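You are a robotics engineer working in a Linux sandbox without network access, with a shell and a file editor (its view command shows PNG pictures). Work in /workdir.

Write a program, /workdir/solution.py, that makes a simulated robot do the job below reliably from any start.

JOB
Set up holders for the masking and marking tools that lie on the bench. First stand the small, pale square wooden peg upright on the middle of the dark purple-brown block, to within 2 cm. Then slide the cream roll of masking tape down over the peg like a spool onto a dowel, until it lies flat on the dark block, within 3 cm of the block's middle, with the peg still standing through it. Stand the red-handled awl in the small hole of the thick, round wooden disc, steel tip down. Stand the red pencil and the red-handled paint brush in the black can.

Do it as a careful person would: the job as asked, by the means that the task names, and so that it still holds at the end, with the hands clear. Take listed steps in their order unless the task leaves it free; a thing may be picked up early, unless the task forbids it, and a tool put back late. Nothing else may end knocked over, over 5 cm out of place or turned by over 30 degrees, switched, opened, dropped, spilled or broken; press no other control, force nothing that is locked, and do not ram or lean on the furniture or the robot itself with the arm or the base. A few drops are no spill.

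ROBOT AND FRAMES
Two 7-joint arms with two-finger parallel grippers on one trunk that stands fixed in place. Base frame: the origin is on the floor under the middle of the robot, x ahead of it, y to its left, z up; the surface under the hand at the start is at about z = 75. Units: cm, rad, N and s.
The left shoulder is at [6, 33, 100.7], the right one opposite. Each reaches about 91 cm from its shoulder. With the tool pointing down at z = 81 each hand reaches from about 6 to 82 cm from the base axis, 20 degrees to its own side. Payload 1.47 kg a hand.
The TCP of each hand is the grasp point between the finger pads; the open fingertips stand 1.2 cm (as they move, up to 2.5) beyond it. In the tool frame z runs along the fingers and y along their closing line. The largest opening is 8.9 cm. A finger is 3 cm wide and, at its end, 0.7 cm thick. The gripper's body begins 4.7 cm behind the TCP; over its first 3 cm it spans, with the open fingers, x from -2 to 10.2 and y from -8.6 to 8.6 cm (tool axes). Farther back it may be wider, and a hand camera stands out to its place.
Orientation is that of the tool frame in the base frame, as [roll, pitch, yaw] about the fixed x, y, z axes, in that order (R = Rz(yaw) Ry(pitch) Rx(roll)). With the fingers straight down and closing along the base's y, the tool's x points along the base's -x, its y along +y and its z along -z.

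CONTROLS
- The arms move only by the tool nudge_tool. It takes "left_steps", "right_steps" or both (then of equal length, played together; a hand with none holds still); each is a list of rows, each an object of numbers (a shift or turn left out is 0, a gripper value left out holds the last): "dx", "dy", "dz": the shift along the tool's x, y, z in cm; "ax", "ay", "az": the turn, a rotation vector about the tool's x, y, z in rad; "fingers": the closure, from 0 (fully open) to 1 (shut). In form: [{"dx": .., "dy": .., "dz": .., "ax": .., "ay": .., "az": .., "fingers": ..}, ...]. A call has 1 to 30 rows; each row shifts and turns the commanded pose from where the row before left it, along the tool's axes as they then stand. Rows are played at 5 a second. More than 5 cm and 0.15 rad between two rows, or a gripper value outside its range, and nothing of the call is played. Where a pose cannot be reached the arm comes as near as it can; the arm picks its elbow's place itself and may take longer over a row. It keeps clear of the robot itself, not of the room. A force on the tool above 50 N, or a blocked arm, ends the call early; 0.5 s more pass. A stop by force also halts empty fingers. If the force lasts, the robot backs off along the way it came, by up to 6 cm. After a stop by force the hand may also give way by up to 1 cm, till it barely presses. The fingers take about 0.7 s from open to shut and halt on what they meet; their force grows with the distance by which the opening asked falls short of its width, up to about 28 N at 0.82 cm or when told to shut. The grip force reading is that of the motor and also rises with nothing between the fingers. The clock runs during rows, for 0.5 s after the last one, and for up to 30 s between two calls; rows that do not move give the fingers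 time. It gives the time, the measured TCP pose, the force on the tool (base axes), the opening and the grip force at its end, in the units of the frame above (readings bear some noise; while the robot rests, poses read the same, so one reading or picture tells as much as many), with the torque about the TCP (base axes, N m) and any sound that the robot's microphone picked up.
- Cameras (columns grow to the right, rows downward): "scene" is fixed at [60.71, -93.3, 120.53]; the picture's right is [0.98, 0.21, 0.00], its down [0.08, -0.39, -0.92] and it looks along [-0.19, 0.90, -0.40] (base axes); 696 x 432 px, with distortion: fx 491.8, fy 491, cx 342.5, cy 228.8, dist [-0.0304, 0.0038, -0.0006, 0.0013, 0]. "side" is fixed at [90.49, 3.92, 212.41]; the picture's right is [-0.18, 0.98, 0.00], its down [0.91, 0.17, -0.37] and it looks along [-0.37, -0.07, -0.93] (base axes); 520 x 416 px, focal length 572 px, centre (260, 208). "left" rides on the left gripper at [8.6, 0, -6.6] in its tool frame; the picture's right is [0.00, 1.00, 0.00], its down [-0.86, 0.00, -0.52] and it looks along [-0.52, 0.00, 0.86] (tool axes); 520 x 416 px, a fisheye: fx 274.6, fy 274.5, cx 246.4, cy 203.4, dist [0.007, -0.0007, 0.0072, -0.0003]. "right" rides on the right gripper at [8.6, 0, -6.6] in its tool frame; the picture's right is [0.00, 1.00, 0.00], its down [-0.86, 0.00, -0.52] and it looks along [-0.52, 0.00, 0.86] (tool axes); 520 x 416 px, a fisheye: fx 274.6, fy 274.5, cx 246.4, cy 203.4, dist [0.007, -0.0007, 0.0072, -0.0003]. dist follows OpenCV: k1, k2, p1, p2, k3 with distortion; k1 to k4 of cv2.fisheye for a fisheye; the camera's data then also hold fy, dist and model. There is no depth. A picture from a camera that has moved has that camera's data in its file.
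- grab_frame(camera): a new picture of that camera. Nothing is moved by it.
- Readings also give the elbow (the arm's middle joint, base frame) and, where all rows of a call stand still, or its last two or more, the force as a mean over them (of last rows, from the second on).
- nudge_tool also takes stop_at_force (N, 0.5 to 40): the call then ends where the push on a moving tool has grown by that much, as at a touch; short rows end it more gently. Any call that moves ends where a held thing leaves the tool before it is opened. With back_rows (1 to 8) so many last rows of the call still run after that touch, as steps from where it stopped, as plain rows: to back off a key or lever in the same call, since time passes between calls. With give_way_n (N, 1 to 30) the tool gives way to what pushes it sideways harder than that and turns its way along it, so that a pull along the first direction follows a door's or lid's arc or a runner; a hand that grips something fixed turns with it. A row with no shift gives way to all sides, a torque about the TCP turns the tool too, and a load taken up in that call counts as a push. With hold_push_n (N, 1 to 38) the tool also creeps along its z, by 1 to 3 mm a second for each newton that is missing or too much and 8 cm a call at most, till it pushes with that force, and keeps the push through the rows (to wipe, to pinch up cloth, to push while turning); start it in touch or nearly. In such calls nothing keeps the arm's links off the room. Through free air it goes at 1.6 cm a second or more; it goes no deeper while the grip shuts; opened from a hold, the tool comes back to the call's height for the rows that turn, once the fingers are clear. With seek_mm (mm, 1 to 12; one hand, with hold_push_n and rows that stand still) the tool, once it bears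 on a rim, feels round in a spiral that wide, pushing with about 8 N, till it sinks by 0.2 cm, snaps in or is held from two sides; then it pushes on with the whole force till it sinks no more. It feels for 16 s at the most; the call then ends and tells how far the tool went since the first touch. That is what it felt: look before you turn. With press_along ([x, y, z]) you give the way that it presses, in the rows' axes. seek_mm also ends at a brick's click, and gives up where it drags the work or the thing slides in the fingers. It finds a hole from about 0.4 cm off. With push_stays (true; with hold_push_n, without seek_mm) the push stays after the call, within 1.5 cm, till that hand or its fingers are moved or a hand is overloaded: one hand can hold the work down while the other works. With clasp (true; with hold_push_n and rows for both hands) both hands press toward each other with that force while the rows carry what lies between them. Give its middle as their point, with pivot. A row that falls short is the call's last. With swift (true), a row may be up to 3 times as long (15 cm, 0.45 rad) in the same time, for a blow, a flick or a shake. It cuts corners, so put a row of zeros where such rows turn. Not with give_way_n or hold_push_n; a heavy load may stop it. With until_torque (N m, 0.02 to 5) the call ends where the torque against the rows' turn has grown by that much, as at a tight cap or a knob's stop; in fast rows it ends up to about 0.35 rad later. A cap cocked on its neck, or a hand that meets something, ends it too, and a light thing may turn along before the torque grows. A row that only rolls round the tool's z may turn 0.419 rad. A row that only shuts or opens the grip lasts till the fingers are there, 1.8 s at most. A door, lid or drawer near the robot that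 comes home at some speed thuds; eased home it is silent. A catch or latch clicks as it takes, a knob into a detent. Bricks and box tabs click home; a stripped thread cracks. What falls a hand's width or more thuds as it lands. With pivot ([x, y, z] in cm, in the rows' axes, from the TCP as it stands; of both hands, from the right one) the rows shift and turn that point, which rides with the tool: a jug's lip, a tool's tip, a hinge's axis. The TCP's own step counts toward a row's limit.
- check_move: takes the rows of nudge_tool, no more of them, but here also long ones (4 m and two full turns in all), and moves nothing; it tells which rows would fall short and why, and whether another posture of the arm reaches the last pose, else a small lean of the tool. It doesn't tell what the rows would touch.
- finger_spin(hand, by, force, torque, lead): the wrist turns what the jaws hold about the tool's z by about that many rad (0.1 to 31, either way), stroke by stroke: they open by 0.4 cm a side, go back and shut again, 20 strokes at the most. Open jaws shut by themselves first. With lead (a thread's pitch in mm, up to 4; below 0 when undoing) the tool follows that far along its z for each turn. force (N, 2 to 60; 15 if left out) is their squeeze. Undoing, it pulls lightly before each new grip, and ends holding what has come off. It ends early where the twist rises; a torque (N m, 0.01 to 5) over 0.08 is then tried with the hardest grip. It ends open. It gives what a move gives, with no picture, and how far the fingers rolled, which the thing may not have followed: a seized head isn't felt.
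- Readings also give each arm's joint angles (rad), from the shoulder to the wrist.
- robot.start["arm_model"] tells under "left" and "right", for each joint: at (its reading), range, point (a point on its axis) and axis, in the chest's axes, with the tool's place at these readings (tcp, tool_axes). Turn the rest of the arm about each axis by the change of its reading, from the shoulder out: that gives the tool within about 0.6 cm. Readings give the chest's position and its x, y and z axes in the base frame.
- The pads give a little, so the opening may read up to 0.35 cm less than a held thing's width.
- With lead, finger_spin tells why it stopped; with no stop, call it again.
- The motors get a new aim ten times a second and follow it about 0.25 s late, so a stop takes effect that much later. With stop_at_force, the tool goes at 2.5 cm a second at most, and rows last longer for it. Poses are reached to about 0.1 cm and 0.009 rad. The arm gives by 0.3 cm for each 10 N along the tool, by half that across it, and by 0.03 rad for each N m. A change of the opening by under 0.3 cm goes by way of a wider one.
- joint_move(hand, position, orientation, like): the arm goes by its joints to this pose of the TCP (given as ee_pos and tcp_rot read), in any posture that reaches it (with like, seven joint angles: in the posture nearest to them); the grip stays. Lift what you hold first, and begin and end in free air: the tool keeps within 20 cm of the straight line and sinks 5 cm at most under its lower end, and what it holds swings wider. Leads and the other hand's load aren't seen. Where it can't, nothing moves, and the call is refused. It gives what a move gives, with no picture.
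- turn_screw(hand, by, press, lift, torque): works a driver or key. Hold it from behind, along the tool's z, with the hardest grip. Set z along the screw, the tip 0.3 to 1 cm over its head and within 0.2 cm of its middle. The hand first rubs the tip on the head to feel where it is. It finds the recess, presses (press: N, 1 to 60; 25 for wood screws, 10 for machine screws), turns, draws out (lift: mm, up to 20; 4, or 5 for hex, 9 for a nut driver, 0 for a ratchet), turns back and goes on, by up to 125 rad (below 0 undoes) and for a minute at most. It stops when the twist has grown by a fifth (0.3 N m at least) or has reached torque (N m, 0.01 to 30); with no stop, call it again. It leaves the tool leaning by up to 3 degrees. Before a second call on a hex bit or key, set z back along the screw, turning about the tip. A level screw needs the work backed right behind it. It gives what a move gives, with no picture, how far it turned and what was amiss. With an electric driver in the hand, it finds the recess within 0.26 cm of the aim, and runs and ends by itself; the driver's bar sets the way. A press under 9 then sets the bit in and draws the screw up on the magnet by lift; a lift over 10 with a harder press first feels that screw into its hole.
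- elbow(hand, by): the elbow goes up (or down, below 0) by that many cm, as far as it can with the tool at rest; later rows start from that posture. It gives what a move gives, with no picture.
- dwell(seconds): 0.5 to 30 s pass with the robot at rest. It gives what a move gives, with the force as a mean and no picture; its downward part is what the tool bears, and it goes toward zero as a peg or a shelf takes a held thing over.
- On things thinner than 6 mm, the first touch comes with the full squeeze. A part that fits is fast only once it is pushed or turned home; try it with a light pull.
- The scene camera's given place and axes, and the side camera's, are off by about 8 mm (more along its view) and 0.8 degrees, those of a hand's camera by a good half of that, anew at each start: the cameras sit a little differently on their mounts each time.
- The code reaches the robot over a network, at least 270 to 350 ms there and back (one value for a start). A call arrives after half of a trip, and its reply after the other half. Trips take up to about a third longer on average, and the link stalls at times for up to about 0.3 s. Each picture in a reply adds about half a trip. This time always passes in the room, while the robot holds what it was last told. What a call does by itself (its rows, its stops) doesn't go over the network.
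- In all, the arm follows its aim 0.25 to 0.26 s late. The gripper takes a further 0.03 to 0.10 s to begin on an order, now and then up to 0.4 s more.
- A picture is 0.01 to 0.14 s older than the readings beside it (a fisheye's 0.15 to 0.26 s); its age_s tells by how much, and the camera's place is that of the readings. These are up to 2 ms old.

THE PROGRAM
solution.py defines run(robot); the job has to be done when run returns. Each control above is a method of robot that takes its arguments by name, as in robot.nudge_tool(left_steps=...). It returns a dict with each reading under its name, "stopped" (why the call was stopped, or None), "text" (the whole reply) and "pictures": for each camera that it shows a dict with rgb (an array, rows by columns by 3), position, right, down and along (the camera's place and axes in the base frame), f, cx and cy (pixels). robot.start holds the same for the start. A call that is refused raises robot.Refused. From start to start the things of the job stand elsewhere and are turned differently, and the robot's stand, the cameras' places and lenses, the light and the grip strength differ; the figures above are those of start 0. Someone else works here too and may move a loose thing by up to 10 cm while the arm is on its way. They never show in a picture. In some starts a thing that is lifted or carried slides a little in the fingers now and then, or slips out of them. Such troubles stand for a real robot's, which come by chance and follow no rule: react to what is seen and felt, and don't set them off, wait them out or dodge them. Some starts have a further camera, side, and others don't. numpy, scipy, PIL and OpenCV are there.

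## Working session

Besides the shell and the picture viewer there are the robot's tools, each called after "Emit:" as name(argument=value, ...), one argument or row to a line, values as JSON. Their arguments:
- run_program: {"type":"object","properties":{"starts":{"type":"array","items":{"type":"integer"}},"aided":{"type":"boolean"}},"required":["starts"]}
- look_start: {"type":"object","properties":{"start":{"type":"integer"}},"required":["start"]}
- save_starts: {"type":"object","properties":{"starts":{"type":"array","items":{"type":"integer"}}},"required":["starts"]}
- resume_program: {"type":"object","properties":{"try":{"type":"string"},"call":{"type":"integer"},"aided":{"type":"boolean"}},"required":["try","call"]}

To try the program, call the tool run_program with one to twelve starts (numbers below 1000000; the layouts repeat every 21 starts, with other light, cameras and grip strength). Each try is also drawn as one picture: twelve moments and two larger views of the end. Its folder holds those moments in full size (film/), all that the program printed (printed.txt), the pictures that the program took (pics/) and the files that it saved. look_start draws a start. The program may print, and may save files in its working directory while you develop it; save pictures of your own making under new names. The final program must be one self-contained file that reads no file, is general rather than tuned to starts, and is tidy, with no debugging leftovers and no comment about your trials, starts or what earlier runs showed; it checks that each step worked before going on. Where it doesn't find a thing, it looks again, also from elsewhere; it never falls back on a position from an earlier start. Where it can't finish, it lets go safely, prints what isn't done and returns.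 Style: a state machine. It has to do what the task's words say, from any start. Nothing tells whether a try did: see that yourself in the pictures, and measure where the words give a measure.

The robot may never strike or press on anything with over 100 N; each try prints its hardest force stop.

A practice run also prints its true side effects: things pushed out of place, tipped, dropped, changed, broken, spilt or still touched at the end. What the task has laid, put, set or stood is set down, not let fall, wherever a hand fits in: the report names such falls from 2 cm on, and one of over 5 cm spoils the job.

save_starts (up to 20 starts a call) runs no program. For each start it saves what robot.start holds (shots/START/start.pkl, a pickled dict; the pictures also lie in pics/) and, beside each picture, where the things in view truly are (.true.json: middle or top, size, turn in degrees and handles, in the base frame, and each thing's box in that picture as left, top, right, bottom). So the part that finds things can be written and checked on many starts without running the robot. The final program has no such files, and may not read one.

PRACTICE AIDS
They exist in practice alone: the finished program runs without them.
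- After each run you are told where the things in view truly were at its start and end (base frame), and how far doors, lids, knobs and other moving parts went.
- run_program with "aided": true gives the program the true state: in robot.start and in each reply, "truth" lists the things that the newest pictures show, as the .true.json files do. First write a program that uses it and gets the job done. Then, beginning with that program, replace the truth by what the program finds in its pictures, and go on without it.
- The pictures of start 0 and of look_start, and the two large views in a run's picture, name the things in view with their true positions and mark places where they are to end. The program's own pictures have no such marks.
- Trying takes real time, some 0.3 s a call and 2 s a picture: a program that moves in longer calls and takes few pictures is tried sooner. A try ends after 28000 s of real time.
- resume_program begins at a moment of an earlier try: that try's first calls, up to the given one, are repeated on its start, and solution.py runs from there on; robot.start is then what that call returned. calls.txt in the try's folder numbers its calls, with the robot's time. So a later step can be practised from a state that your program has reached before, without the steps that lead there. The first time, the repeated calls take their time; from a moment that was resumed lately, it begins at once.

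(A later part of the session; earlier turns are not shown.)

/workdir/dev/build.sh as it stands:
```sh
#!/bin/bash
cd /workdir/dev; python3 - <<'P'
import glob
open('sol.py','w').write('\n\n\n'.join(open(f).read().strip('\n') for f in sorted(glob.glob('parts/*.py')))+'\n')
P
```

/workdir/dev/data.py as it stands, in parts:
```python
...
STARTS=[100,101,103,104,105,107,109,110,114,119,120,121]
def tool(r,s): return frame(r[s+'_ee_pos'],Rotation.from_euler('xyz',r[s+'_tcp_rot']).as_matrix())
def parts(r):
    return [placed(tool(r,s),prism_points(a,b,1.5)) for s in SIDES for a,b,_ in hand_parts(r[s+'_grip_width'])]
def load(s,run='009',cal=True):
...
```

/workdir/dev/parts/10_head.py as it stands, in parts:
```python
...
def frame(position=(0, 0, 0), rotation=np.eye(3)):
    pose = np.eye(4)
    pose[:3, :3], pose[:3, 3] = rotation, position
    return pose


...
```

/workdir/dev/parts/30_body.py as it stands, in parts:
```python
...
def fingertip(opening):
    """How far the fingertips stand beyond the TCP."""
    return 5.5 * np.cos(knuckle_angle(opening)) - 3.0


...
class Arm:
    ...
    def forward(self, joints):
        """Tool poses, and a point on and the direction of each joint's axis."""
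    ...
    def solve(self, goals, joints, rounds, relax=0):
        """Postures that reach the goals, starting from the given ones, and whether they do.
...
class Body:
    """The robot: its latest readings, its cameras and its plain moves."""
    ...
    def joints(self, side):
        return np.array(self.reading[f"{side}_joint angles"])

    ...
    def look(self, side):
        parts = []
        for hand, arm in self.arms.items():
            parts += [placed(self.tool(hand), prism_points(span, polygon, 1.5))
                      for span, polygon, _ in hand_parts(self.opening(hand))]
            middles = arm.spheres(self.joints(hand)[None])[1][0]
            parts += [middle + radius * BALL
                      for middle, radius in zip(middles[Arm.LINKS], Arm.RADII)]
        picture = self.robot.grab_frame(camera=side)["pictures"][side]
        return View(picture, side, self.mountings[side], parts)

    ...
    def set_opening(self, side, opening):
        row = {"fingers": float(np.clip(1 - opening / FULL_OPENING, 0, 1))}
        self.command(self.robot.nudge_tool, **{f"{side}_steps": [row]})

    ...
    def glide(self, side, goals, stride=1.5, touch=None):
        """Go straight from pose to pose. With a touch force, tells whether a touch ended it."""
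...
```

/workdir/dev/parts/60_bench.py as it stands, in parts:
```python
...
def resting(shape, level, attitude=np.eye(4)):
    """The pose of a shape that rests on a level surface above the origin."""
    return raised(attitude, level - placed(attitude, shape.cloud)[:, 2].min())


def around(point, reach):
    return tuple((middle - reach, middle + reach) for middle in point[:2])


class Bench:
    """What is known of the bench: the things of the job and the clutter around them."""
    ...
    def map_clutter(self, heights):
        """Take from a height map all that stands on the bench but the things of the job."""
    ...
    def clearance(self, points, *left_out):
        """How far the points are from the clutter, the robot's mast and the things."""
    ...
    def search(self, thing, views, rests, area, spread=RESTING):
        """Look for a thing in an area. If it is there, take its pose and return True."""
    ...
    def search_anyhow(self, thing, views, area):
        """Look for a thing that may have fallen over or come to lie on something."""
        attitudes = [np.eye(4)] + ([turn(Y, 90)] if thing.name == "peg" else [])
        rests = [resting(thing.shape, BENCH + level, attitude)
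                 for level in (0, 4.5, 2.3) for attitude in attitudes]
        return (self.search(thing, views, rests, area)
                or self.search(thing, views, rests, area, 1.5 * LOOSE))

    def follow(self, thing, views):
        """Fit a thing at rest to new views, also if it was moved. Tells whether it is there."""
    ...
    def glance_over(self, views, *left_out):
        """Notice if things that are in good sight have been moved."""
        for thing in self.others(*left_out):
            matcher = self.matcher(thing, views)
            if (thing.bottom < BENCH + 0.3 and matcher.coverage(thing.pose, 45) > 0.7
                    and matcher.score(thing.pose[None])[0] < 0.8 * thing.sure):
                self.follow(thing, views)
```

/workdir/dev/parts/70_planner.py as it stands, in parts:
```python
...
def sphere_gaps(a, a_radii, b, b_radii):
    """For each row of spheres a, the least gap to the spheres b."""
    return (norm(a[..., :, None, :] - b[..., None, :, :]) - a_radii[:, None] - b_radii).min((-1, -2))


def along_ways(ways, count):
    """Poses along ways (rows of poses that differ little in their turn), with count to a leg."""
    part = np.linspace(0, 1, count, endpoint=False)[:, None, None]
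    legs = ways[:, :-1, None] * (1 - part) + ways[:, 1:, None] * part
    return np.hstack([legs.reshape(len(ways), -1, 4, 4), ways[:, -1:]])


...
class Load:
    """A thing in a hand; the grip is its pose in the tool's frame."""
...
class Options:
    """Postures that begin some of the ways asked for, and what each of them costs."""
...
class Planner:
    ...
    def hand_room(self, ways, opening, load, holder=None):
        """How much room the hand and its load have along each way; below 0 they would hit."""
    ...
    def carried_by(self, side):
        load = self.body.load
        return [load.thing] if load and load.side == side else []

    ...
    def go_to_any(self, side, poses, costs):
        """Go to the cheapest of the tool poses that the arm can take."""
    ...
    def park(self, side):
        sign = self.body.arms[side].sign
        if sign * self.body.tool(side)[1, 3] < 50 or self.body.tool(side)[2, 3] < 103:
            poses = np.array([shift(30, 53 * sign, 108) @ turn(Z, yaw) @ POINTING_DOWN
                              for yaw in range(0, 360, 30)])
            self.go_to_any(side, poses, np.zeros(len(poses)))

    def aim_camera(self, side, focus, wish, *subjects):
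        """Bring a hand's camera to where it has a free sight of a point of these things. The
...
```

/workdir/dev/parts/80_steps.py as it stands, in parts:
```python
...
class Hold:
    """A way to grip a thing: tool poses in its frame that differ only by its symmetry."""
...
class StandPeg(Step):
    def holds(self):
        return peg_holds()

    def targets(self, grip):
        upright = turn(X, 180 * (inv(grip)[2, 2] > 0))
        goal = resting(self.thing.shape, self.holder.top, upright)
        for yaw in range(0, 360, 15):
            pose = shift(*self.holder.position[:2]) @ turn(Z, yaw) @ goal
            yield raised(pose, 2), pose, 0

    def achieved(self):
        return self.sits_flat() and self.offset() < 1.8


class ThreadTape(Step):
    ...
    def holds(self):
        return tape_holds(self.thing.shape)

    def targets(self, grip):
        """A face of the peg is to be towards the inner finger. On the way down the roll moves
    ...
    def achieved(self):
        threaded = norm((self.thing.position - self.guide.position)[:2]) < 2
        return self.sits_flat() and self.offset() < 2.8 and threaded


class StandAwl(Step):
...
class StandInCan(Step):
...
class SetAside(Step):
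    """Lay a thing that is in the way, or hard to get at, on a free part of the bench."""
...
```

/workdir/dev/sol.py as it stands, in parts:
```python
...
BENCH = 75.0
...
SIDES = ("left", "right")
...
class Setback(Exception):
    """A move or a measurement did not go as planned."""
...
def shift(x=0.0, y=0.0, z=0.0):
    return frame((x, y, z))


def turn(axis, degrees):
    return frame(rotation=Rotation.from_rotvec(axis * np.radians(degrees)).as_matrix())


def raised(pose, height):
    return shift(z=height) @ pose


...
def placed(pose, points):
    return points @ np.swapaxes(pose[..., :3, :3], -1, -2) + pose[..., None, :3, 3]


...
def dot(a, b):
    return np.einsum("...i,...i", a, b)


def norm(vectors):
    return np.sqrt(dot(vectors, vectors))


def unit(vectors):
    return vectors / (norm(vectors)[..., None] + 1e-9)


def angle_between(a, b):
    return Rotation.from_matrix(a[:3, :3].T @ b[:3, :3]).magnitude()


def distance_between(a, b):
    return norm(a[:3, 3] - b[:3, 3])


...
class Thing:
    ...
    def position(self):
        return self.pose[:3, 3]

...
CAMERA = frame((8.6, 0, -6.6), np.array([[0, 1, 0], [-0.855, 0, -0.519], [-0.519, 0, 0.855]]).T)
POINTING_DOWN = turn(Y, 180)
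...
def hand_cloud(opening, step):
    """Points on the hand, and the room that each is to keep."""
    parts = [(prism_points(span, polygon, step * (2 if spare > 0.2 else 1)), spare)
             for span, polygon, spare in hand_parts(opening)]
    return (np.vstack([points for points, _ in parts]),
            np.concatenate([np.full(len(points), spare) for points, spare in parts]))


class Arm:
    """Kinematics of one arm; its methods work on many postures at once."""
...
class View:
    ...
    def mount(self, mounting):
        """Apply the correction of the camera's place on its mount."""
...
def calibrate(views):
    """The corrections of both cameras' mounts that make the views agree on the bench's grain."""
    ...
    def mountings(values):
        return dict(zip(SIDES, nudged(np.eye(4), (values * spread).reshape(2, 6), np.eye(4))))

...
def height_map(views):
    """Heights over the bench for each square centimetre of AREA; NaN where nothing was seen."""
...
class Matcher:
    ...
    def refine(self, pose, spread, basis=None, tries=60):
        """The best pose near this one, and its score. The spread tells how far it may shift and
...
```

```bash
cd /workdir/dev; cat > ed.py <<'E'
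def sub(p,a,b):
    p='/workdir/dev/parts/'+[f for f in __import__('os').listdir('/workdir/dev/parts') if f.startswith(str(p))][0]
    s=open(p).read(); assert s.count(a)==1,(p,s.count(a),a); open(p,'w').write(s.replace(a,b))
E
python3 - <<'E'
from ed import sub
sub(80,'''        pinch = tool[:3, 3] + 1.5 * tool[:3, 2]
''','''        pinch = tool[:3, 1] * dot(tool[:3, 1], tool[:3, 3])
''')
sub(80,"shift(x - np.sign(pitch), 0, low)","shift(x + 0.7 * np.sign(pitch), 0, low)")
sub(30,'''        self.mountings = dict.fromkeys(SIDES, np.eye(4))
''','''        self.mountings = dict.fromkeys(SIDES, np.eye(4))
        self.load = None
''')
sub(30,'''        return self.reading["stopped"]
''','''        if self.load:
            self.load.thing.pose = self.tool(self.load.side) @ self.load.grip
        return self.reading["stopped"]
''')
sub(70,"placed(way[-4::3], points)","placed(way[::3], points)")
sub(70,'''    def room(self, side, joints):''','''    def taken_by_other(self, side):
        """Spheres around the other arm and, if it has a load, where it may go down with it."""
        other = other_side(side)
        spheres = self.body.arms[other].spheres(self.body.joints(other)[None])[1][0]
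        drops = (0, 8, 16) if self.carried_by(other) else (0,)
        return np.vstack([spheres - drop * Z for drop in drops]), np.tile(Arm.RADII, len(drops))

    def room(self, side, joints):''')
sub(70,'''        other = self.body.arms[other_side(side)]
        others = other.spheres(self.body.joints(other.side)[None])[1][0]
        points =''','''        others = self.taken_by_other(side)
        points =''')
sub(70,"sphere_gaps(spheres, Arm.RADII, others, Arm.RADII)","sphere_gaps(spheres, Arm.RADII, *others)")
sub(70,"sphere_gaps(carried, np.zeros(1), others, Arm.RADII)","sphere_gaps(carried, np.zeros(1), *others)")
sub(70,'''        other = self.body.arms[other_side(side)]
        others = other.spheres(self.body.joints(other.side)[None])[1][0]
        hands = placed(poses, Arm.ON_TOOL)
''','''        others, hands = self.taken_by_other(side), placed(poses, Arm.ON_TOOL)
''')
sub(70,"(sphere_gaps(sights, np.zeros(1), others, Arm.RADII) > 0)","(sphere_gaps(sights[:, 2:], np.zeros(1), *others) > 0)")
sub(70,"sphere_gaps(hands, Arm.RADII[-6:], others, Arm.RADII) > 5","sphere_gaps(hands, Arm.RADII[-6:], *others) > 3")
sub(70,'''        margin = min(3.0, self.room(side, ends).min() - 0.3)
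''','''        rooms = self.room(side, ends)
        if rooms[1] < 0.5:
            raise Setback(f"there is no room where the {side} arm is to go")
        margin = min(3.0, rooms.min() - 0.3)
''')
sub(70,'''TRAVEL = 0.35  # the cost of a radian of joint travel


''','')
sub(70,'''def other_side(side):''','''TRAVEL = 0.35  # the cost of a radian of joint travel


def other_side(side):''')
sub(70,'''    """Postures that begin some of the ways asked for, and what each of them costs."""
    index: np.ndarray
    joints: np.ndarray
    costs: np.ndarray

    def cheapest_from(self, joints):
        best = np.argmin(self.costs + TRAVEL * norm(self.joints - joints))
        return self.index[best], self.joints[best]
''','''    """Ways that an arm can follow, the postures in which they begin, and their costs."""
    ways: np.ndarray
    joints: np.ndarray
    costs: np.ndarray

    def cheapest_from(self, joints):
        costs = self.costs + TRAVEL * norm(self.joints - joints)
        best = np.argmin(costs)
        return self.ways[best], self.joints[best], costs[best]


@dataclass
class Plan:
    """How a thing is to be picked up, and where that is expected to bring it."""
    side: str
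    hold: object
    way: np.ndarray
    joints: np.ndarray
    cost: float
    outcome: np.ndarray
''')
sub(70,"return Options(index[fine], first[fine], (costs[index] + strain)[fine]) if fine.any() else None","if not fine.any():\n            return None\n        return Options(ways[index[fine]], first[fine], (costs[index] + strain)[fine])")
sub(70,'''    def route(self, side, goal):''','''    def pick_ways(self, thing, hold):
        """Ways of the tool from a hover by a close look to the grip, and their costs."""
        ways = []
        for grip in thing.pose @ hold.tools:
            if grip[2, 2] < -0.5:
                lowest = placed(grip, hand_cloud(round(hold.opening, 1), 0.7)[0])[:, 2].min()
                close = raised(grip, max(thing.top + 1.5 - lowest, 3))
                way = np.array([raised(close, 4) @ shift(z=-7), close, grip])
                load = Load(None, thing, inv(grip) @ thing.pose)
                ways.append((way, crowding(self.hand_room(way, hold.opening, load))))
        return ways

    def place_ways(self, step, load, opening):
        """Ways of the tool from a hover by the holder's mouth to the goal, and their costs."""
        ways = []
        for entry, goal, cost in step.targets(load.grip):
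            way = np.array([raised(entry, 5), entry, goal]) @ inv(load.grip)
            ways.append((way, cost + crowding(self.hand_room(way, opening, load, step.holder))))
        return ways

    def can_pick(self, step):
        return any(self.options(side, ways) for hold in step.holds()
                   for ways in [self.pick_ways(step.thing, hold)] for side in SIDES)

    def transfer(self, step):
        """The cheapest plan for one arm to pick up the step's thing and put it down, or None."""
        best = None
        for hold in sorted(step.holds(), key=lambda hold: hold.cost):
            if best and hold.cost > best.hold.cost + 1.1:
                break
            ways = self.pick_ways(step.thing, hold)
            picks = {side: options for side in SIDES if (options := self.options(side, ways))}
            load = Load(None, step.thing, inv(hold.tools[0]))
            ways = self.place_ways(step, load, hold.width + step.leeway - 0.3) if picks else []
            for side, pick in picks.items():
                place = self.options(side, ways)
                if place:
                    onward = TRAVEL * cdist(pick.joints, place.joints) + place.costs
                    pick.costs += onward.min(1) + hold.cost
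                    way, joints, cost = pick.cheapest_from(self.body.joints(side))
                    if not best or cost < best.cost:
                        outcome = place.cheapest_from(joints)[0][-1] @ load.grip
                        best = Plan(side, hold, way, joints, cost, outcome)
        return best

    def route(self, side, goal):''')
sub(70,'''    def hand_room(self, ways, opening, load, holder=None):
        """How much room the hand and its load have along each way; below 0 they would hit."""
        points, spare = hand_cloud(round(opening, 1), 0.7)
        rooms = []
        for way in along_ways(ways, 3):
            hand, carried = placed(way[::3], points), placed(way[:-1], load.cloud)
            rooms.append(min((self.bench.clearance(hand, load.thing) - spare).min(),
                             self.bench.clearance(carried, load.thing, holder).min() + 0.1)
                         if (hand[..., 2] - 1.5 * spare).min() > BENCH - 0.15 else -1)
        return np.array(rooms)
''','''    def hand_room(self, way, opening, load, holder=None):
        """How much room the hand and its load have along a way; below 0 they would hit."""
        points, spare = hand_cloud(round(opening, 1), 0.7)
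        hand = placed(way, points)
        if (hand[..., 2] - 1.5 * spare).min() < BENCH - 0.15:
            return -1.0
        carried = placed(way, load.cloud)
        carried = np.linspace(carried[:-1], carried[1:], 4)
        return min((self.bench.clearance(hand, load.thing) - spare).min(),
                   self.bench.clearance(carried, load.thing, holder).min() + 0.1)
''')
sub(70,'''def along_ways(ways, count):
    """Poses along ways (rows of poses that differ little in their turn), with count to a leg."""
    part = np.linspace(0, 1, count, endpoint=False)[:, None, None]
    legs = ways[:, :-1, None] * (1 - part) + ways[:, 1:, None] * part
    return np.hstack([legs.reshape(len(ways), -1, 4, 4), ways[:, -1:]])
''','''def crowding(room):
    """The cost of having so little room."""
    return 6 * np.exp(-room / 0.8) if room > 0 else np.inf
''')
sub(70,'''    def options(self, side, ways, costs):
        """The postures from which the arm can follow the ways, which are rows of tool poses."""
        arm = self.body.arms[side]
''','''    def options(self, side, ways_and_costs):
        """The postures from which the arm can follow some of these ways, or None."""
        if not ways_and_costs:
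            return None
        arm, (ways, costs) = self.body.arms[side], map(np.array, zip(*ways_and_costs))
''')
sub(70,"self.options(side, poses[:, None], costs)","self.options(side, list(zip(poses[:, None], costs)))")
E
cat > parts/90_job.py <<'E'
# ------------------------------------------------------------------------- the state machine

# Where the left camera looks down from, as (x, y, yaw in degrees); the right one mirrors it.
SURVEY_SPOTS = ((37, 7, 0), (35, 22, 40), (39, 37, 80), (53, 41, 125), (66, 34, 160),
                (66, 18, 160), (52, 14, 120), (50, 27, 100))
SETBACKS_PER_STEP = 8


class State(Enum):
    SURVEY = auto()
    CHOOSE = auto()
    APPROACH = auto()
    GRASP = auto()
    CARRY = auto()
    ALIGN = auto()
    LOWER = auto()
    RELEASE = auto()
    INSPECT = auto()
    RECOVER = auto()
    GIVE_UP = auto()
    FINISH = auto()
    END = auto()


class Job:
    """Each state is a method that returns the next state; a Setback leads to RECOVER."""

    def __init__(self, robot):
        self.body, self.bench = Body(robot), Bench()
        self.planner = Planner(self.body, self.bench)
        peg, block, can = (self.bench[name] for name in ("peg", "block", "can"))
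        self.steps = [
            StandPeg("stand the peg on the block", peg, block),
            ThreadTape("slide the tape over the peg", self.bench["tape"], block, peg),
            StandAwl("stand the awl in the disc", self.bench["awl"], self.bench["disc"]),
            StandInCan("stand the pencil in the can", self.bench["pencil"], can),
            StandInCan("stand the brush in the can", self.bench["brush"], can)]
        self.step = self.plan = self.way = None
        self.setbacks, self.picks = Counter(), Counter()
        self.surveys = 0

    def run(self):
        state = State.SURVEY
        while state is not State.END:
            try:
                state = getattr(self, state.name.lower())()
            except Setback as setback:
                print(f"{state.name}: {setback}")
                self.setbacks[self.step and self.step.thing] += 1
                if state in (State.GIVE_UP, State.FINISH):
                    state = State.END
                elif max(self.setbacks.values()) > SETBACKS_PER_STEP:
                    state = State.GIVE_UP
                else:
                    state = State.RECOVER
        undone = [step.words for step in self.steps if not self.is_done(step)]
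        print("Not done: " + "; ".join(undone) if undone else "All done.")

    def is_done(self, step):
        held = self.body.load and self.body.load.thing
        things = (step.thing, step.holder, step.guide)
        return (all(thing.pose is not None and thing is not held for thing in things)
                and step.achieved())

    def survey(self):
        """Look over the whole bench with both hands: calibrate, find the things, map the rest."""
        self.surveys += 1
        views = []
        for side in SIDES:
            self.planner.park(other_side(side))
            self.body.set_opening(side, 0)
            sign = self.body.arms[side].sign
            for x, y, yaw in SURVEY_SPOTS:
                tool = turn(Z, sign * yaw) @ POINTING_DOWN @ turn(Y, 23)
                eye = np.array([x, sign * y + 3 * (sign - 1), 113 + self.surveys])
                tool[:3, 3] = eye - tool[:3, :3] @ CAMERA[:3, 3]
                self.planner.go_to_any(side, tool[None], [0.0])
                views.append(self.body.look(side))
        if self.surveys == 1:
            self.body.mountings = calibrate(views)
            for view in views:
                view.mount(self.body.mountings[view.side])
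        settled = [step.thing for step in self.steps if self.is_done(step)]
        wanted = [thing for thing in self.bench.things if thing not in settled]
        for thing in wanted:
            thing.pose = None
        area = ((16, 88), (-66, 60))
        for thing in wanted:
            if not (self.bench.search(thing, views, [resting(thing.shape, BENCH)], area)
                    or self.bench.search_anyhow(thing, views, area)):
                raise Setback(f"the {thing.name} is not to be seen")
        self.bench.map_clutter(height_map(views))
        return State.CHOOSE

    def choose(self):
        """Plan the first step that is not done, or first move a thing that is in its way."""
        pending = [step for step in self.steps if not self.is_done(step)]
        if not pending:
            return State.FINISH
        self.step, tape = pending[0], self.bench["tape"]
        if isinstance(self.step, StandPeg) and tape.bottom > self.step.holder.top - 1:
            self.step = SetAside(tape, self.bench)
        self.plan = self.planner.transfer(self.step)
        awkward = self.hemmed_in(pending[1:]) if self.plan else self.step.thing
        if awkward:
            aside = SetAside(awkward, self.bench)
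            plan = self.planner.transfer(aside)
            if plan:
                self.step, self.plan = aside, plan
        if not self.plan:
            print(f"There seems to be no way to {self.step.words}.")
            return State.SURVEY if self.surveys < 3 else State.GIVE_UP
        self.picks[self.step.thing] += 1
        return State.APPROACH if self.picks[self.step.thing] <= 10 else State.GIVE_UP

    def hemmed_in(self, later_steps):
        """A thing of a later step that could no longer be picked up after the planned one."""
        thing = self.step.thing
        now, thing.pose = thing.pose, self.plan.outcome
        stuck = [step.thing for step in later_steps if step.thing is not thing
                 and distance_between(step.thing.pose, thing.pose) < 22
                 and not self.planner.can_pick(step)]
        thing.pose = now
        return stuck[0] if stuck else None

    def approach(self):
        """Come down to just over the thing, and look twice on the way for where it now is."""
        side, thing, self.way = self.plan.side, self.step.thing, self.plan.way
        self.planner.park(other_side(side))
        self.body.set_opening(side, self.plan.hold.opening)
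        self.planner.go(side, self.plan.joints)
        for close in (False, True):
            if close and self.body.glide(side, [self.way[1]], touch=5):
                raise Setback(f"the hand met something over the {thing.name}")
            views, before = [self.body.look(side)], thing.pose
            if not self.bench.follow(thing, views):
                raise Setback(f"the {thing.name} is not where it was")
            self.bench.glance_over(views, thing)
            self.way = thing.pose @ inv(before) @ self.way
            load = Load(side, thing, inv(self.way[2]) @ thing.pose)
            if (distance_between(before, thing.pose) > 1.5 or angle_between(before, thing.pose) > 0.2
                    or self.planner.hand_room(self.way, self.plan.hold.opening, load) < -0.1):
                self.rise(side)
                return State.CHOOSE
        return State.GRASP

    def grasp(self):
        """Go down on the thing, shut the fingers and lift it."""
        side, thing, hold, goal = self.plan.side, self.step.thing, self.plan.hold, self.way[2]
        touched = self.body.glide(side, [raised(goal, 0.3)], 0.4, touch=4)
        if touched:
            raise Setback(f"the fingers met something at the {thing.name}")
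        if isinstance(thing.shape, Rod):
            if self.body.glide(side, [raised(goal, -0.3)], 0.08, touch=2.5):
                self.body.glide(side, [raised(self.body.tool(side), 0.1)])
        else:
            self.body.glide(side, [goal], 0.4, touch=4)
        self.body.set_opening(side, 0)
        self.body.load = Load(side, thing, inv(goal) @ thing.pose)
        self.check_grip()
        self.body.glide(side, [self.way[1]], 0.8)
        self.body.glide(side, [self.way[0]])
        self.check_grip()
        self.fit_grip([self.body.look(side)])
        return State.CARRY

    def holds_load(self):
        width = self.plan.hold.width
        return max(0.25, 0.6 * width - 0.3) < self.body.opening(self.plan.side) < width + 0.9

    def check_grip(self):
        if not self.holds_load():
            raise Setback(f"the {self.step.thing.name} is not between the fingers")

    def fit_grip(self, views):
        """See how the load sits in the hand. Tells whether it could be made out."""
        load = self.body.load
        tool, matcher = self.body.tool(load.side), self.bench.matcher(load.thing, views)
        for spread in (GRIPPED, 2.5 * GRIPPED):
            pose, score = matcher.refine(load.thing.pose, spread, tool, 300)
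            if score > 0.7 * load.thing.sure:
                load.thing.pose, load.grip = pose, inv(tool) @ pose
                return True
        return False

    def carry(self):
        """Bring the load to a hover over its place."""
        load = self.body.load
        self.planner.park(other_side(load.side))
        opening = self.body.opening(load.side) + self.step.leeway
        options = self.planner.options(load.side, self.planner.place_ways(self.step, load, opening))
        if not options:
            if isinstance(self.step, SetAside):
                raise Setback(f"there is no place for the {load.thing.name}")
            self.step = SetAside(load.thing, self.bench)
            return State.CARRY
        self.way, joints, _ = options.cheapest_from(self.body.joints(load.side))
        self.planner.go(load.side, joints)
        self.check_grip()
        return State.ALIGN

    def align(self):
        """Watch the load and its holder with both cameras until the one hangs over the other."""
        step, load = self.step, self.body.load
        side, observer = load.side, other_side(load.side)
        if not step.holder:
            self.body.glide(side, [self.way[1]], touch=5)
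            return State.LOWER
        grip, guide, across = load.grip, step.guide.pose, self.body.tool(side)[:3, 1]
        relative = inv(guide) @ self.way @ grip
        self.planner.aim_camera(observer, np.r_[step.guide.position[:2], step.guide.top + 3],
                                lambda way: 5 * (1 - np.abs(way @ across)), step.thing, step.guide)
        for attempt in range(6):
            views = [self.body.look(side), self.body.look(observer)]
            if not self.bench.follow(step.guide, views):
                raise Setback(f"the {step.guide.name} is not where it was")
            self.check_grip()
            if not self.fit_grip(views):
                raise Setback(f"the {step.thing.name} cannot be made out in the hand")
            if (distance_between(guide, step.guide.pose) > 1.5 or angle_between(grip, load.grip) > 0.2
                    or angle_between(guide, step.guide.pose) > 0.2):
                self.rise(side)
                return State.CARRY
            self.way = step.guide.pose @ relative @ inv(load.grip)
            now, wanted = step.thing.cloud, placed(self.way[1], load.cloud)
            lowest = wanted[:, 2] < wanted[:, 2].min() + 1
            if attempt and norm((now - wanted)[lowest, :2].mean(0)) < step.aim * (1 + attempt / 4):
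                return State.LOWER
            over = raised(self.way[1], max(self.body.tool(side)[2, 3] - self.way[1][2, 3] - 3, 0))
            if self.body.glide(side, [over, self.way[1]], touch=5):
                raise Setback(f"the {step.thing.name} met something over its place")
        raise Setback(f"the {step.thing.name} does not come to hang over its place")

    def lower(self):
        """Go down until the load bears on something; that has to be at the expected height."""
        side, goal = self.plan.side, self.way[2]
        if not self.body.glide(side, [raised(goal, 0.7)], 0.25, touch=3):
            self.body.glide(side, [raised(goal, -0.7)], 0.1, touch=3)
        self.check_grip()
        short = self.body.tool(side)[2, 3] - goal[2, 3]
        if short > 1.0:
            raise Setback(f"the {self.step.thing.name} stopped {short:.1f} cm over its place")
        return State.RELEASE

    def release(self):
        side = self.plan.side
        self.body.load = None
        self.body.set_opening(side, self.body.opening(side) + self.step.leeway)
        self.body.glide(side, [raised(self.body.tool(side), 2.5)], 0.4)
        self.rise(side)
        return State.INSPECT

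    def rise(self, side):
        """Go straight up to the height of the hover."""
        tool = self.body.tool(side)
        if self.way is not None and tool[2, 3] < self.way[0][2, 3] - 0.5:
            self.body.glide(side, [raised(tool, self.way[0][2, 3] - tool[2, 3])])

    def inspect(self):
        """Find out where the step's thing has come to be, looking from more and more sides."""
        step, views = self.step, []
        thing = step.thing
        focus = np.r_[thing.position[:2], min(thing.position[2], BENCH + 8)]
        side = SIDES[int(focus[1] < 0)]
        self.planner.park(other_side(side))
        for _ in range(4):
            used = np.array([unit(view.eye - focus) for view in views] or [-Z])
            self.planner.aim_camera(side, focus, lambda way: 8 * np.maximum(way @ used.T, 0).max(1) ** 4
                                    + 8 * np.abs(way[:, 2] - 0.85), thing, step.holder, step.guide)
            views.append(self.body.look(side))
            if len(views) > 1 and self.locate(step, views, focus):
                print(f"{step.words}: {'done' if step.achieved() else 'not done'}")
                return State.CHOOSE
        return State.SURVEY if self.surveys < 3 else State.GIVE_UP

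    def locate(self, step, views, focus):
        thing = step.thing
        last, thing.pose = thing.pose, None
        for other in (step.holder, step.guide):
            if other:
                self.bench.follow(other, views)
        thing.pose = last
        matcher, guesses = self.bench.matcher(thing, views, step.holder), step.guesses()
        pose, score = matcher.refine(guesses[np.argmax(matcher.score(guesses))], LOOSE, tries=200)
        if score > 0.75 * thing.sure:
            thing.pose = pose
            if step.achieved():
                return True
        return self.bench.search_anyhow(thing, views, around(focus, 28))

    def recover(self):
        """Get the hand clear, then go on with the load or look for the thing."""
        if not self.plan or any(thing.pose is None for thing in self.bench.things):
            return State.SURVEY if self.surveys < 3 else State.GIVE_UP
        side = self.plan.side
        if self.body.load and not self.holds_load():
            self.body.load = None
            self.body.set_opening(side, max(self.plan.hold.opening, self.body.opening(side) + 1))
        self.rise(side)
        return State.CARRY if self.body.load else State.INSPECT

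    def give_up(self):
        """Lay down what is still held, and clear the hands."""
        if self.body.load and self.holds_load():
            self.rise(self.plan.side)
            self.step = SetAside(self.body.load.thing, self.bench)
            for stage in (self.carry, self.align, self.lower, self.release):
                stage()
        return State.FINISH

    def finish(self):
        for side in SIDES:
            self.planner.park(side)
        return State.END


def run(robot):
    Job(robot).run()
E
python3 - <<'E'
from ed import sub
sub(10,"from dataclasses import dataclass\n","from collections import Counter\nfrom dataclasses import dataclass\n")
E
bash build.sh; python3 -c "import sol"; wc sol.py
```

```text
 1698  9229 80951 sol.py
```

```bash
cd /workdir/dev; wc -l parts/*; ls ../shots/0 ../shots/0/pics; python3 - <<'E'
import json,glob
T={}
for f in glob.glob('/workdir/shots/0/pics/*.true.json'):
    d=json.load(open(f)); d=d if isinstance(d,list) else d.get('things',d)
    for t in d: T[t['name']]=t
for t in T.values(): print({k:v for k,v in t.items() if k in('name','centre','top','size','yaw','tilt','foot_top_z')})
E
```

```text
  117 parts/10_head.py
  163 parts/20_shapes.py
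  208 parts/30_body.py
  170 parts/40_views.py
  144 parts/50_fitting.py
  105 parts/60_bench.py
  257 parts/70_planner.py
  200 parts/80_steps.py
  318 parts/90_job.py
 1682 total
../shots/0:
pics
start.pkl

../shots/0/pics:
000_left.json
000_left.png
000_left.true.json
000_right.json
000_right.png
000_right.true.json
000_scene.json
000_scene.png
000_scene.true.json
000_side.json
000_side.png
000_side.true.json
{'name': 'upright wood block', 'centre': [59.3, 13.4, 78.9], 'size': [3.8, 4.1, 7.8], 'yaw': -116.0, 'tilt': 0, 'foot_top_z': [75.0, 82.8]}
{'name': 'dark wood block', 'centre': [47.6, 1.3, 77.2], 'size': [11.0, 8.5, 4.5], 'yaw': 97.0, 'tilt': 0, 'foot_top_z': [75.0, 79.5]}
{'name': 'masking tape', 'centre': [40.6, 25.9, 76.2], 'size': [11.2, 11.2, 2.5], 'yaw': 87.0, 'tilt': 0, 'foot_top_z': [75.0, 77.5]}
{'name': 'red-handled awl', 'centre': [52.5, -7.0, 75.4], 'size': [1.1, 1.1, 15.0], 'yaw': -90.0, 'tilt': 89, 'foot_top_z': [74.8, 76.1]}
{'name': 'bored round plinth', 'centre': [36.3, -20.7, 77.3], 'size': [10.1, 10.1, 4.6], 'yaw': 36.0, 'tilt': 0, 'foot_top_z': [75.0, 79.6]}
{'name': 'pencil', 'centre': [64.9, -34.9, 75.4], 'size': [17.2, 0.8, 0.8], 'yaw': 87.0, 'tilt': 0, 'foot_top_z': [75.0, 75.8]}
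{'name': 'black can', 'centre': [59.0, -16.3, 81.0], 'size': [9.6, 9.6, 12.0], 'yaw': 25.0, 'tilt': 0, 'foot_top_z': [75.0, 87.0]}
{'name': 'paint brush', 'centre': [52.9, -37.1, 75.7], 'size': [17.6, 4.1, 1.3], 'yaw': -139.0, 'tilt': 0, 'foot_top_z': [75.0, 76.3]}
```

```bash
cd /workdir/dev; cat > mock.py <<'E'
from data import *
def cached(s):
    f=f'/tmp/world{s}.pkl'
    if not os.path.exists(f):
        V,T,D=load(s); b=Bench()
        for t in b.things: assert b.search(t,V,[resting(t.shape,BENCH)],((16,88),(-66,60))),t.name
        st={k:v for k,v in D['start'].items() if k!='pictures'}
        pickle.dump(({t.name:t.pose for t in b.things},height_map(V),st),open(f,'wb'))
    return pickle.load(open(f,'rb'))
class Mock:
    class Refused(Exception): pass
    def __init__(s,start):
        s.start=start; s.r=dict(start); s.arms={h:Arm(h,start) for h in SIDES}; s.travel=0; s.moves=0; s.minroom=9
    def put(s,h,q):
        T=s.arms[h].forward(q[None])[0][0]; s.travel+=np.abs(q-s.r[h+'_joint angles']).max()
        s.minroom=min(s.minroom,np.minimum(q-s.arms[h].low,s.arms[h].high-q).min())
        s.r=dict(s.r); s.r.update({h+'_joint angles':q,h+'_ee_pos':T[:3,3],h+'_tcp_rot':Rotation.from_matrix(T[:3,:3]).as_euler('xyz'),'stopped':None})
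    def joint_move(s,hand,position,orientation,like):
        s.moves+=1; s.put(hand,np.array(like)); return s.r
    def nudge_tool(s,left_steps=None,right_steps=None,stop_at_force=None):
        h='left' if left_steps else 'right'; s.r['stopped']=None
        for r in left_steps or right_steps:
            if 'fingers' in r: s.r[h+'_grip_width']=8.88*(1-r['fingers']) or s.shut(); continue
            q=np.array(s.r[h+'_joint angles']); T=s.arms[h].forward(q[None])[0][0]@frame([r['dx'],r['dy'],r['dz']],Rotation.from_rotvec([r['ax'],r['ay'],r['az']]).as_matrix())
            s.put(h,s.arms[h].solve(T[None],q[None],5)[0][0])
        return s.r
class J(Job):
    def survey(s):
        s.surveys+=1
        for t in s.bench.things: t.pose=s.poses[t.name]
        s.bench.map_clutter(s.heights); return State.CHOOSE
    def fit_grip(s,v): return True
    def locate(s,*a):
        if isinstance(s.step,StandInCan): pass
        return True
    def choose(s):
        t=time.time(); r=super().choose()
        if r is State.APPROACH:
            p=s.plan; T=p.way[2]
            print(f'  {s.step.words[:22]:22} {p.side:5} hold {p.hold.cost:.1f} cost {p.cost:.1f} room {s.planner.hand_room(p.way,p.hold.opening,Load(None,s.step.thing,inv(T)@s.step.thing.pose)):.1f} q',p.joints.round(1),f't {time.time()-t:.1f}',end=' ')
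        return r
    def release(s):
        l=s.body.load; print('| room %.1f'%s.planner.hand_room(s.way,s.body.opening(l.side)+s.step.leeway,l,s.step.holder),s.body.joints(l.side).round(1))
        return super().release()
class V0:
    def __init__(s,T): s.eye=(T@CAMERA)[:3,3]
for s in map(int,sys.argv[1:] or STARTS):
    poses,h,st=cached(s); m=Mock(st); j=J(m); j.poses,j.heights=poses,h; m.shut=lambda: j.plan.hold.width
    j.body.look=lambda side: V0(j.body.tool(side)); j.bench.follow=lambda *a: True; j.bench.glance_over=lambda *a: None
    t=time.time(); print(s); j.run(); print(f' time {time.time()-t:.0f} travel {m.travel:.0f} moves {m.moves} joint room {m.minroom:.2f}')
E
python3 mock.py 105 2>&1 | tail -30
```

```text
105
  set the awl aside      left  hold 2.5 cost 13.8 room 0.1 q [ 0.7  0.5  0.   1.5 -0.   1.1 -2.4] t 8.1 | room 2.5 [ 0.8  0.3  0.   2.3 -0.   0.5 -0.7]
set the awl aside: done
  stand the peg on the b left  hold 0.6 cost 1.7 room 7.2 q [ 0.4  0.3 -0.   1.6  0.   1.2 -1.7] t 6.3 | room 3.7 [ 0.6  0.3  0.   2.  -0.   0.8 -1.7]
stand the peg on the block: done
  slide the tape over th left  hold 0.0 cost 7.6 room 5.2 q [-0.5  0.4  0.2  1.9  0.6  1.6 -2.5] t 2.5 | room 0.0 [ 0.3  1.   0.1  1.1  0.7  1.7 -2.3]
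slide the tape over the peg: done
There seems to be no way to stand the awl in the disc.
  set the awl aside      left  hold 2.5 cost 14.4 room 0.1 q [ 0.7  0.5  0.   1.5 -0.   1.1 -2.4] t 7.1 | room 2.5 [ 0.8  0.3  0.   2.3 -0.   0.5 -0.7]
set the awl aside: done
  stand the peg on the b left  hold 0.6 cost 1.7 room 7.2 q [ 0.4  0.3 -0.   1.6  0.   1.2 -1.7] t 6.3 | room 3.7 [ 0.6  0.3  0.   2.  -0.   0.8 -1.7]
stand the peg on the block: done
  slide the tape over th left  hold 0.0 cost 7.6 room 5.2 q [-0.5  0.4  0.2  1.9  0.6  1.6 -2.5] t 3.6 | room 0.0 [ 0.3  1.   0.1  1.1  0.7  1.7 -2.3]
slide the tape over the peg: done
There seems to be no way to stand the awl in the disc.
  set the awl aside      left  hold 2.5 cost 14.4 room 0.1 q [ 0.7  0.5  0.   1.5 -0.   1.1 -2.4] t 5.9 | room 2.5 [ 0.8  0.3  0.   2.3 -0.   0.5 -0.7]
set the awl aside: done
  stand the peg on the b left  hold 0.6 cost 1.7 room 7.2 q [ 0.4  0.3 -0.   1.6  0.   1.2 -1.7] t 6.5 | room 3.7 [ 0.6  0.3  0.   2.  -0.   0.8 -1.7]
stand the peg on the block: done
  slide the tape over th left  hold 0.0 cost 7.6 room 5.2 q [-0.5  0.4  0.2  1.9  0.6  1.6 -2.5] t 3.1 | room 0.0 [ 0.3  1.   0.1  1.1  0.7  1.7 -2.3]
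slide the tape over the peg: done
There seems to be no way to stand the awl in the disc.
Not done: stand the awl in the disc; stand the pencil in the can; stand the brush in the can
 time 88 travel 70 moves 71 joint room 0.44
```

```bash
cd /workdir/dev; cat > t_dbg.py <<'E'
import sys; sys.argv=sys.argv[:1]+['105']
src=open('mock.py').read().split("for s in map(int")[0]; exec(src)
poses,h,st=cached(105); m=Mock(st); j=J(m); j.poses,j.heights=poses,h; j.survey()
step=j.steps[2]; P=j.planner
print({t.name:t.position.round(1) for t in j.bench.things})
print([ (p[1][:2,3].round(0).tolist(),round(p[2],1)) for p in SetAside(step.thing,j.bench).places[:10]])
for hold in list(step.holds())[:8]:
    print(round(hold.cost,1),[round(c,1) for w,c in P.pick_ways(step.thing,hold)],end=' ')
    load=Load(None,step.thing,inv(hold.tools[0])); ways=P.place_ways(step,load,hold.width+1.3)
    print(sum(np.isfinite(c) for w,c in ways),[(o:=P.options(s,ways)) and (len(o.costs),o.costs.min().round(1)) for s in SIDES])
E
python3 t_dbg.py
```

```text
{'can': array([ 59.1, -16.3,  81. ]), 'block': array([47.7,  1.2, 77.2]), 'disc': array([ 36.3, -20.8,  77.3]), 'tape': array([40.7, 25.8, 76.3]), 'peg': array([59.3, 13.3, 78.9]), 'brush': array([ 53.2, -37. ,  75.5]), 'pencil': array([ 64.9, -34.9,  75.3]), 'awl': array([52.5, -7.1, 75.4])}
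[([36.0, 0.0], np.float64(4.1)), ([48.0, -20.0], np.float64(4.2)), ([36.0, 4.0], np.float64(4.3)), ([36.0, 0.0], np.float64(4.3)), ([48.0, -20.0], np.float64(4.4)), ([36.0, 4.0], np.float64(4.5)), ([44.0, -32.0], np.float64(4.6)), ([44.0, -32.0], np.float64(4.6)), ([48.0, -24.0], np.float64(4.6)), ([48.0, -24.0], np.float64(4.6))]
0.8 [inf] 20 [(29, np.float64(1.0)), (73, np.float64(0.7))]
1.5 [inf] 20 [(29, np.float64(1.0)), (73, np.float64(0.7))]
2.8 [inf] 20 [(35, np.float64(1.0)), (128, np.float64(0.5))]
3.5 [inf] 20 [(35, np.float64(1.0)), (128, np.float64(0.5))]
2.8 [inf] 21 [(44, np.float64(0.4)), (83, np.float64(0.6))]
3.5 [inf] 21 [(44, np.float64(0.4)), (83, np.float64(0.6))]
4.8 [inf] 21 [(47, np.float64(0.6)), (128, np.float64(0.2))]
5.5 [inf] 21 [(47, np.float64(0.6)), (128, np.float64(0.2))]
```

```bash
cd /workdir/dev; python3 - <<'E'
from ed import sub
sub(70,'''            if best and hold.cost > best.hold.cost + 1.1:
                break
            ways = self.pick_ways(step.thing, hold)
''','''            bound = best.cost - hold.cost - 2 if best else np.inf
            ways = [way for way in self.pick_ways(step.thing, hold) if way[1] < bound]
''')
sub(70,"hold.width + step.leeway - 0.3","hold.width")
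sub(70,"self.hand_room(way, opening, load, step.holder)","self.hand_room(way, opening, load, step.holder)")
sub(70,'''    def place_ways(self, step, load, opening):
        """Ways of the tool from a hover by the holder's mouth to the goal, and their costs."""
        ways = []
''','''    def place_ways(self, step, load, width):
        """Ways of the tool from a hover by the holder's mouth to the goal, and their costs."""
        ways, opening = [], width + step.leeway - 0.6
''')
sub(90,'''        opening = self.body.opening(load.side) + self.step.leeway
        options = self.planner.options(load.side, self.planner.place_ways(self.step, load, opening))
''','''        ways = self.planner.place_ways(self.step, load, self.body.opening(load.side))
        options = self.planner.options(load.side, ways)
''')
sub(80,'''    for place, pitch, flip, gap in product(places, (0, 12, 25), (0, 180), (1.8, 1.0)):''','''    leans = ((0, 0), (12, 0), (25, 0), (0, 6), (0, -6))
    for place, (pitch, roll), flip, gap in product(places, leans, (0, 180), (1.8, 1.0)):''')
sub(80,'''        low = 0.1 - thickness / 2 + 1.5 * np.sin(np.radians(pitch))
        tool = (shift(x + 0.7 * np.sign(pitch), 0, low) @ POINTING_DOWN @ turn(Y, -pitch)
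                @ turn(Z, flip) @ shift(z=-fingertip(width)))
        yield Hold(tool[None], width, width + gap,
                   pitch / 6 + flip / 90 + 1.5 / gap + abs(place - places[0]) / 2)''','''        low = 0.1 - thickness / 2 + 1.5 * np.sin(np.radians(pitch + abs(roll)))
        tool = (shift(x + 0.7 * np.sign(pitch), 0, low) @ POINTING_DOWN @ turn(X, roll)
                @ turn(Y, -pitch) @ turn(Z, flip) @ shift(z=-fingertip(width)))
        yield Hold(tool[None], width, width + gap, pitch / 6 + abs(roll) / 4 + flip / 90
                   + 1.5 / gap + abs(place - places[0]) / 2)''')
E
bash build.sh; cat >> t_dbg.py <<'E'
print('---')
for hold in sorted(SetAside(step.thing,j.bench).holds(),key=lambda h:h.cost):
    w=P.pick_ways(step.thing,hold)
    if np.isfinite(w[0][1]): print(round(hold.cost,1),hold.opening.round(1),hold.tools[0][:3,3].round(1),hold.tools[0][:3,2].round(2),'room',(-0.8*np.log(w[0][1]/6)).round(2))
E
python3 t_dbg.py | sed -n '/---/,$p'; sed -i 's/        t=time.time(); r=super().choose()/        t=time.time(); r=super().choose()\n        if r is State.SURVEY: print({t.name:t.pose[:3,[0,3]].T.round(1).tolist() for t in s.bench.things}); return State.END/' mock.py; python3 mock.py 105
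```

```text
---
2.3 2.8 [-3.  -0.3  2.2] [ 0.    0.1  -0.99] room 0.22
2.5 2.0 [-1.   0.   2.1] [ 0.  0. -1.] room 0.08
3.0 2.0 [-3.  -0.3  2.2] [ 0.    0.1  -0.99] room 0.44
4.0 2.0 [-5.  -0.3  2.2] [ 0.    0.1  -0.99] room 0.29
4.3 2.8 [-3.  -0.3  2.2] [ 0.    0.1  -0.99] room 0.22
4.5 2.0 [-1.   0.   2.1] [ 0.  0. -1.] room 0.08
4.5 2.0 [-0.8  0.   2.3] [ 0.21  0.   -0.98] room 0.06
4.6 2.1 [1.5 0.3 2.5] [ 0.   -0.1  -0.99] room 0.26
5.0 2.0 [-3.  -0.3  2.2] [ 0.    0.1  -0.99] room 0.44
5.1 2.1 [1.7 0.  2.6] [ 0.21  0.   -0.98] room 0.33
5.2 1.3 [1.5 0.3 2.5] [ 0.   -0.1  -0.99] room 0.44
5.8 1.3 [1.7 0.  2.6] [ 0.21  0.   -0.98] room 0.33
6.0 2.0 [-5.  -0.3  2.2] [ 0.    0.1  -0.99] room 0.29
6.5 2.0 [-0.8  0.   2.3] [ 0.21  0.   -0.98] room 0.06
6.6 2.1 [1.5 0.3 2.5] [ 0.   -0.1  -0.99] room 0.16
7.2 2.1 [1.2 0.  2.8] [ 0.42  0.   -0.91] room 0.23
7.2 1.3 [1.5 0.3 2.5] [ 0.   -0.1  -0.99] room 0.16
7.9 1.3 [1.2 0.  2.8] [ 0.42  0.   -0.91] room 0.37
9.2 2.1 [1.2 0.  2.8] [ 0.42  0.   -0.91] room 0.23
9.9 1.3 [1.2 0.  2.8] [ 0.42  0.   -0.91] room 0.37
105
  stand the peg on the b left  hold 0.6 cost 1.8 room 7.2 q [ 0.4  0.3 -0.   1.6  0.   1.2 -1.7] t 1.7 | room 3.7 [ 0.6  0.3  0.   2.  -0.   0.8 -1.7]
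stand the peg on the block: done
  set the awl aside      left  hold 3.0 cost 12.2 room 0.4 q [ 0.8  0.5  0.   1.4 -0.1  1.2 -2.3] t 14.6 | room 4.0 [ 0.5  0.8 -0.   1.5  0.1  1.  -1.2]
set the awl aside: done
  slide the tape over th left  hold 0.0 cost 8.1 room 5.2 q [-0.5  0.4  0.2  1.9  0.6  1.6 -2.5] t 4.5 | room 0.0 [ 0.3  1.   0.1  1.1  0.7  1.7 -2.3]
slide the tape over the peg: done
There seems to be no way to stand the awl in the disc.
{'can': [[1.0, 0.0, 0.0], [59.1, -16.3, 81.0]], 'block': [[-0.1, 1.0, 0.0], [47.7, 1.2, 77.2]], 'disc': [[1.0, 0.0, 0.0], [36.3, -20.8, 77.3]], 'tape': [[0.9, -0.5, 0.0], [48.4, 0.8, 80.0]], 'peg': [[0.7, 0.7, -0.0], [47.7, 1.2, 82.7]], 'brush': [[-0.8, -0.6, -0.0], [53.2, -37.0, 75.5]], 'pencil': [[0.1, 1.0, 0.0], [64.9, -34.9, 75.3]], 'awl': [[0.0, 1.0, 0.0], [60.0, 8.0, 74.7]]}
Not done: stand the awl in the disc; stand the pencil in the can; stand the brush in the can
 time 35 travel 24 moves 24 joint room 0.44
```

```bash
cd /workdir/dev; python3 - <<'E'
from ed import sub
sub(90,'''        side = self.plan.side
        self.body.load = None
        self.body.set_opening(side, self.body.opening(side) + self.step.leeway)''','''        side, load, self.body.load = self.plan.side, self.body.load, None
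        load.thing.pose = self.way[2] @ load.grip
        self.body.set_opening(side, self.body.opening(side) + self.step.leeway)''')
sub(90,"matcher.refine(guesses[np.argmax(matcher.score(guesses))], LOOSE, tries=200)","matcher.refine(guesses[np.argmax(matcher.score(guesses))], step.play, tries=200)")
sub(80,'''    aim = 0.25  # how exactly the thing is to hang over its place
''','''    aim = 0.25  # how exactly the thing is to hang over its place
    play = RESTING  # how it may settle once it is let go
''')
sub(80,"    leeway, aim = 1.6, 0.06\n","    leeway, aim, play = 1.6, 0.06, LOOSE\n")
sub(80,"    leeway = 1.6\n","    leeway, play = 1.6, LOOSE\n")
E
bash build.sh; (python3 mock.py 100 101 103 104 105 107 > /tmp/a.txt 2>&1 &  python3 mock.py 109 110 114 119 120 > /tmp/b.txt 2>&1; wait); cat /tmp/a.txt /tmp/b.txt | grep -v ": done" | cut -c1-175
```

```text
Still running in the background as job /tmp/bash_jobs.1000/752adcea6d47 (pid 2733).
```

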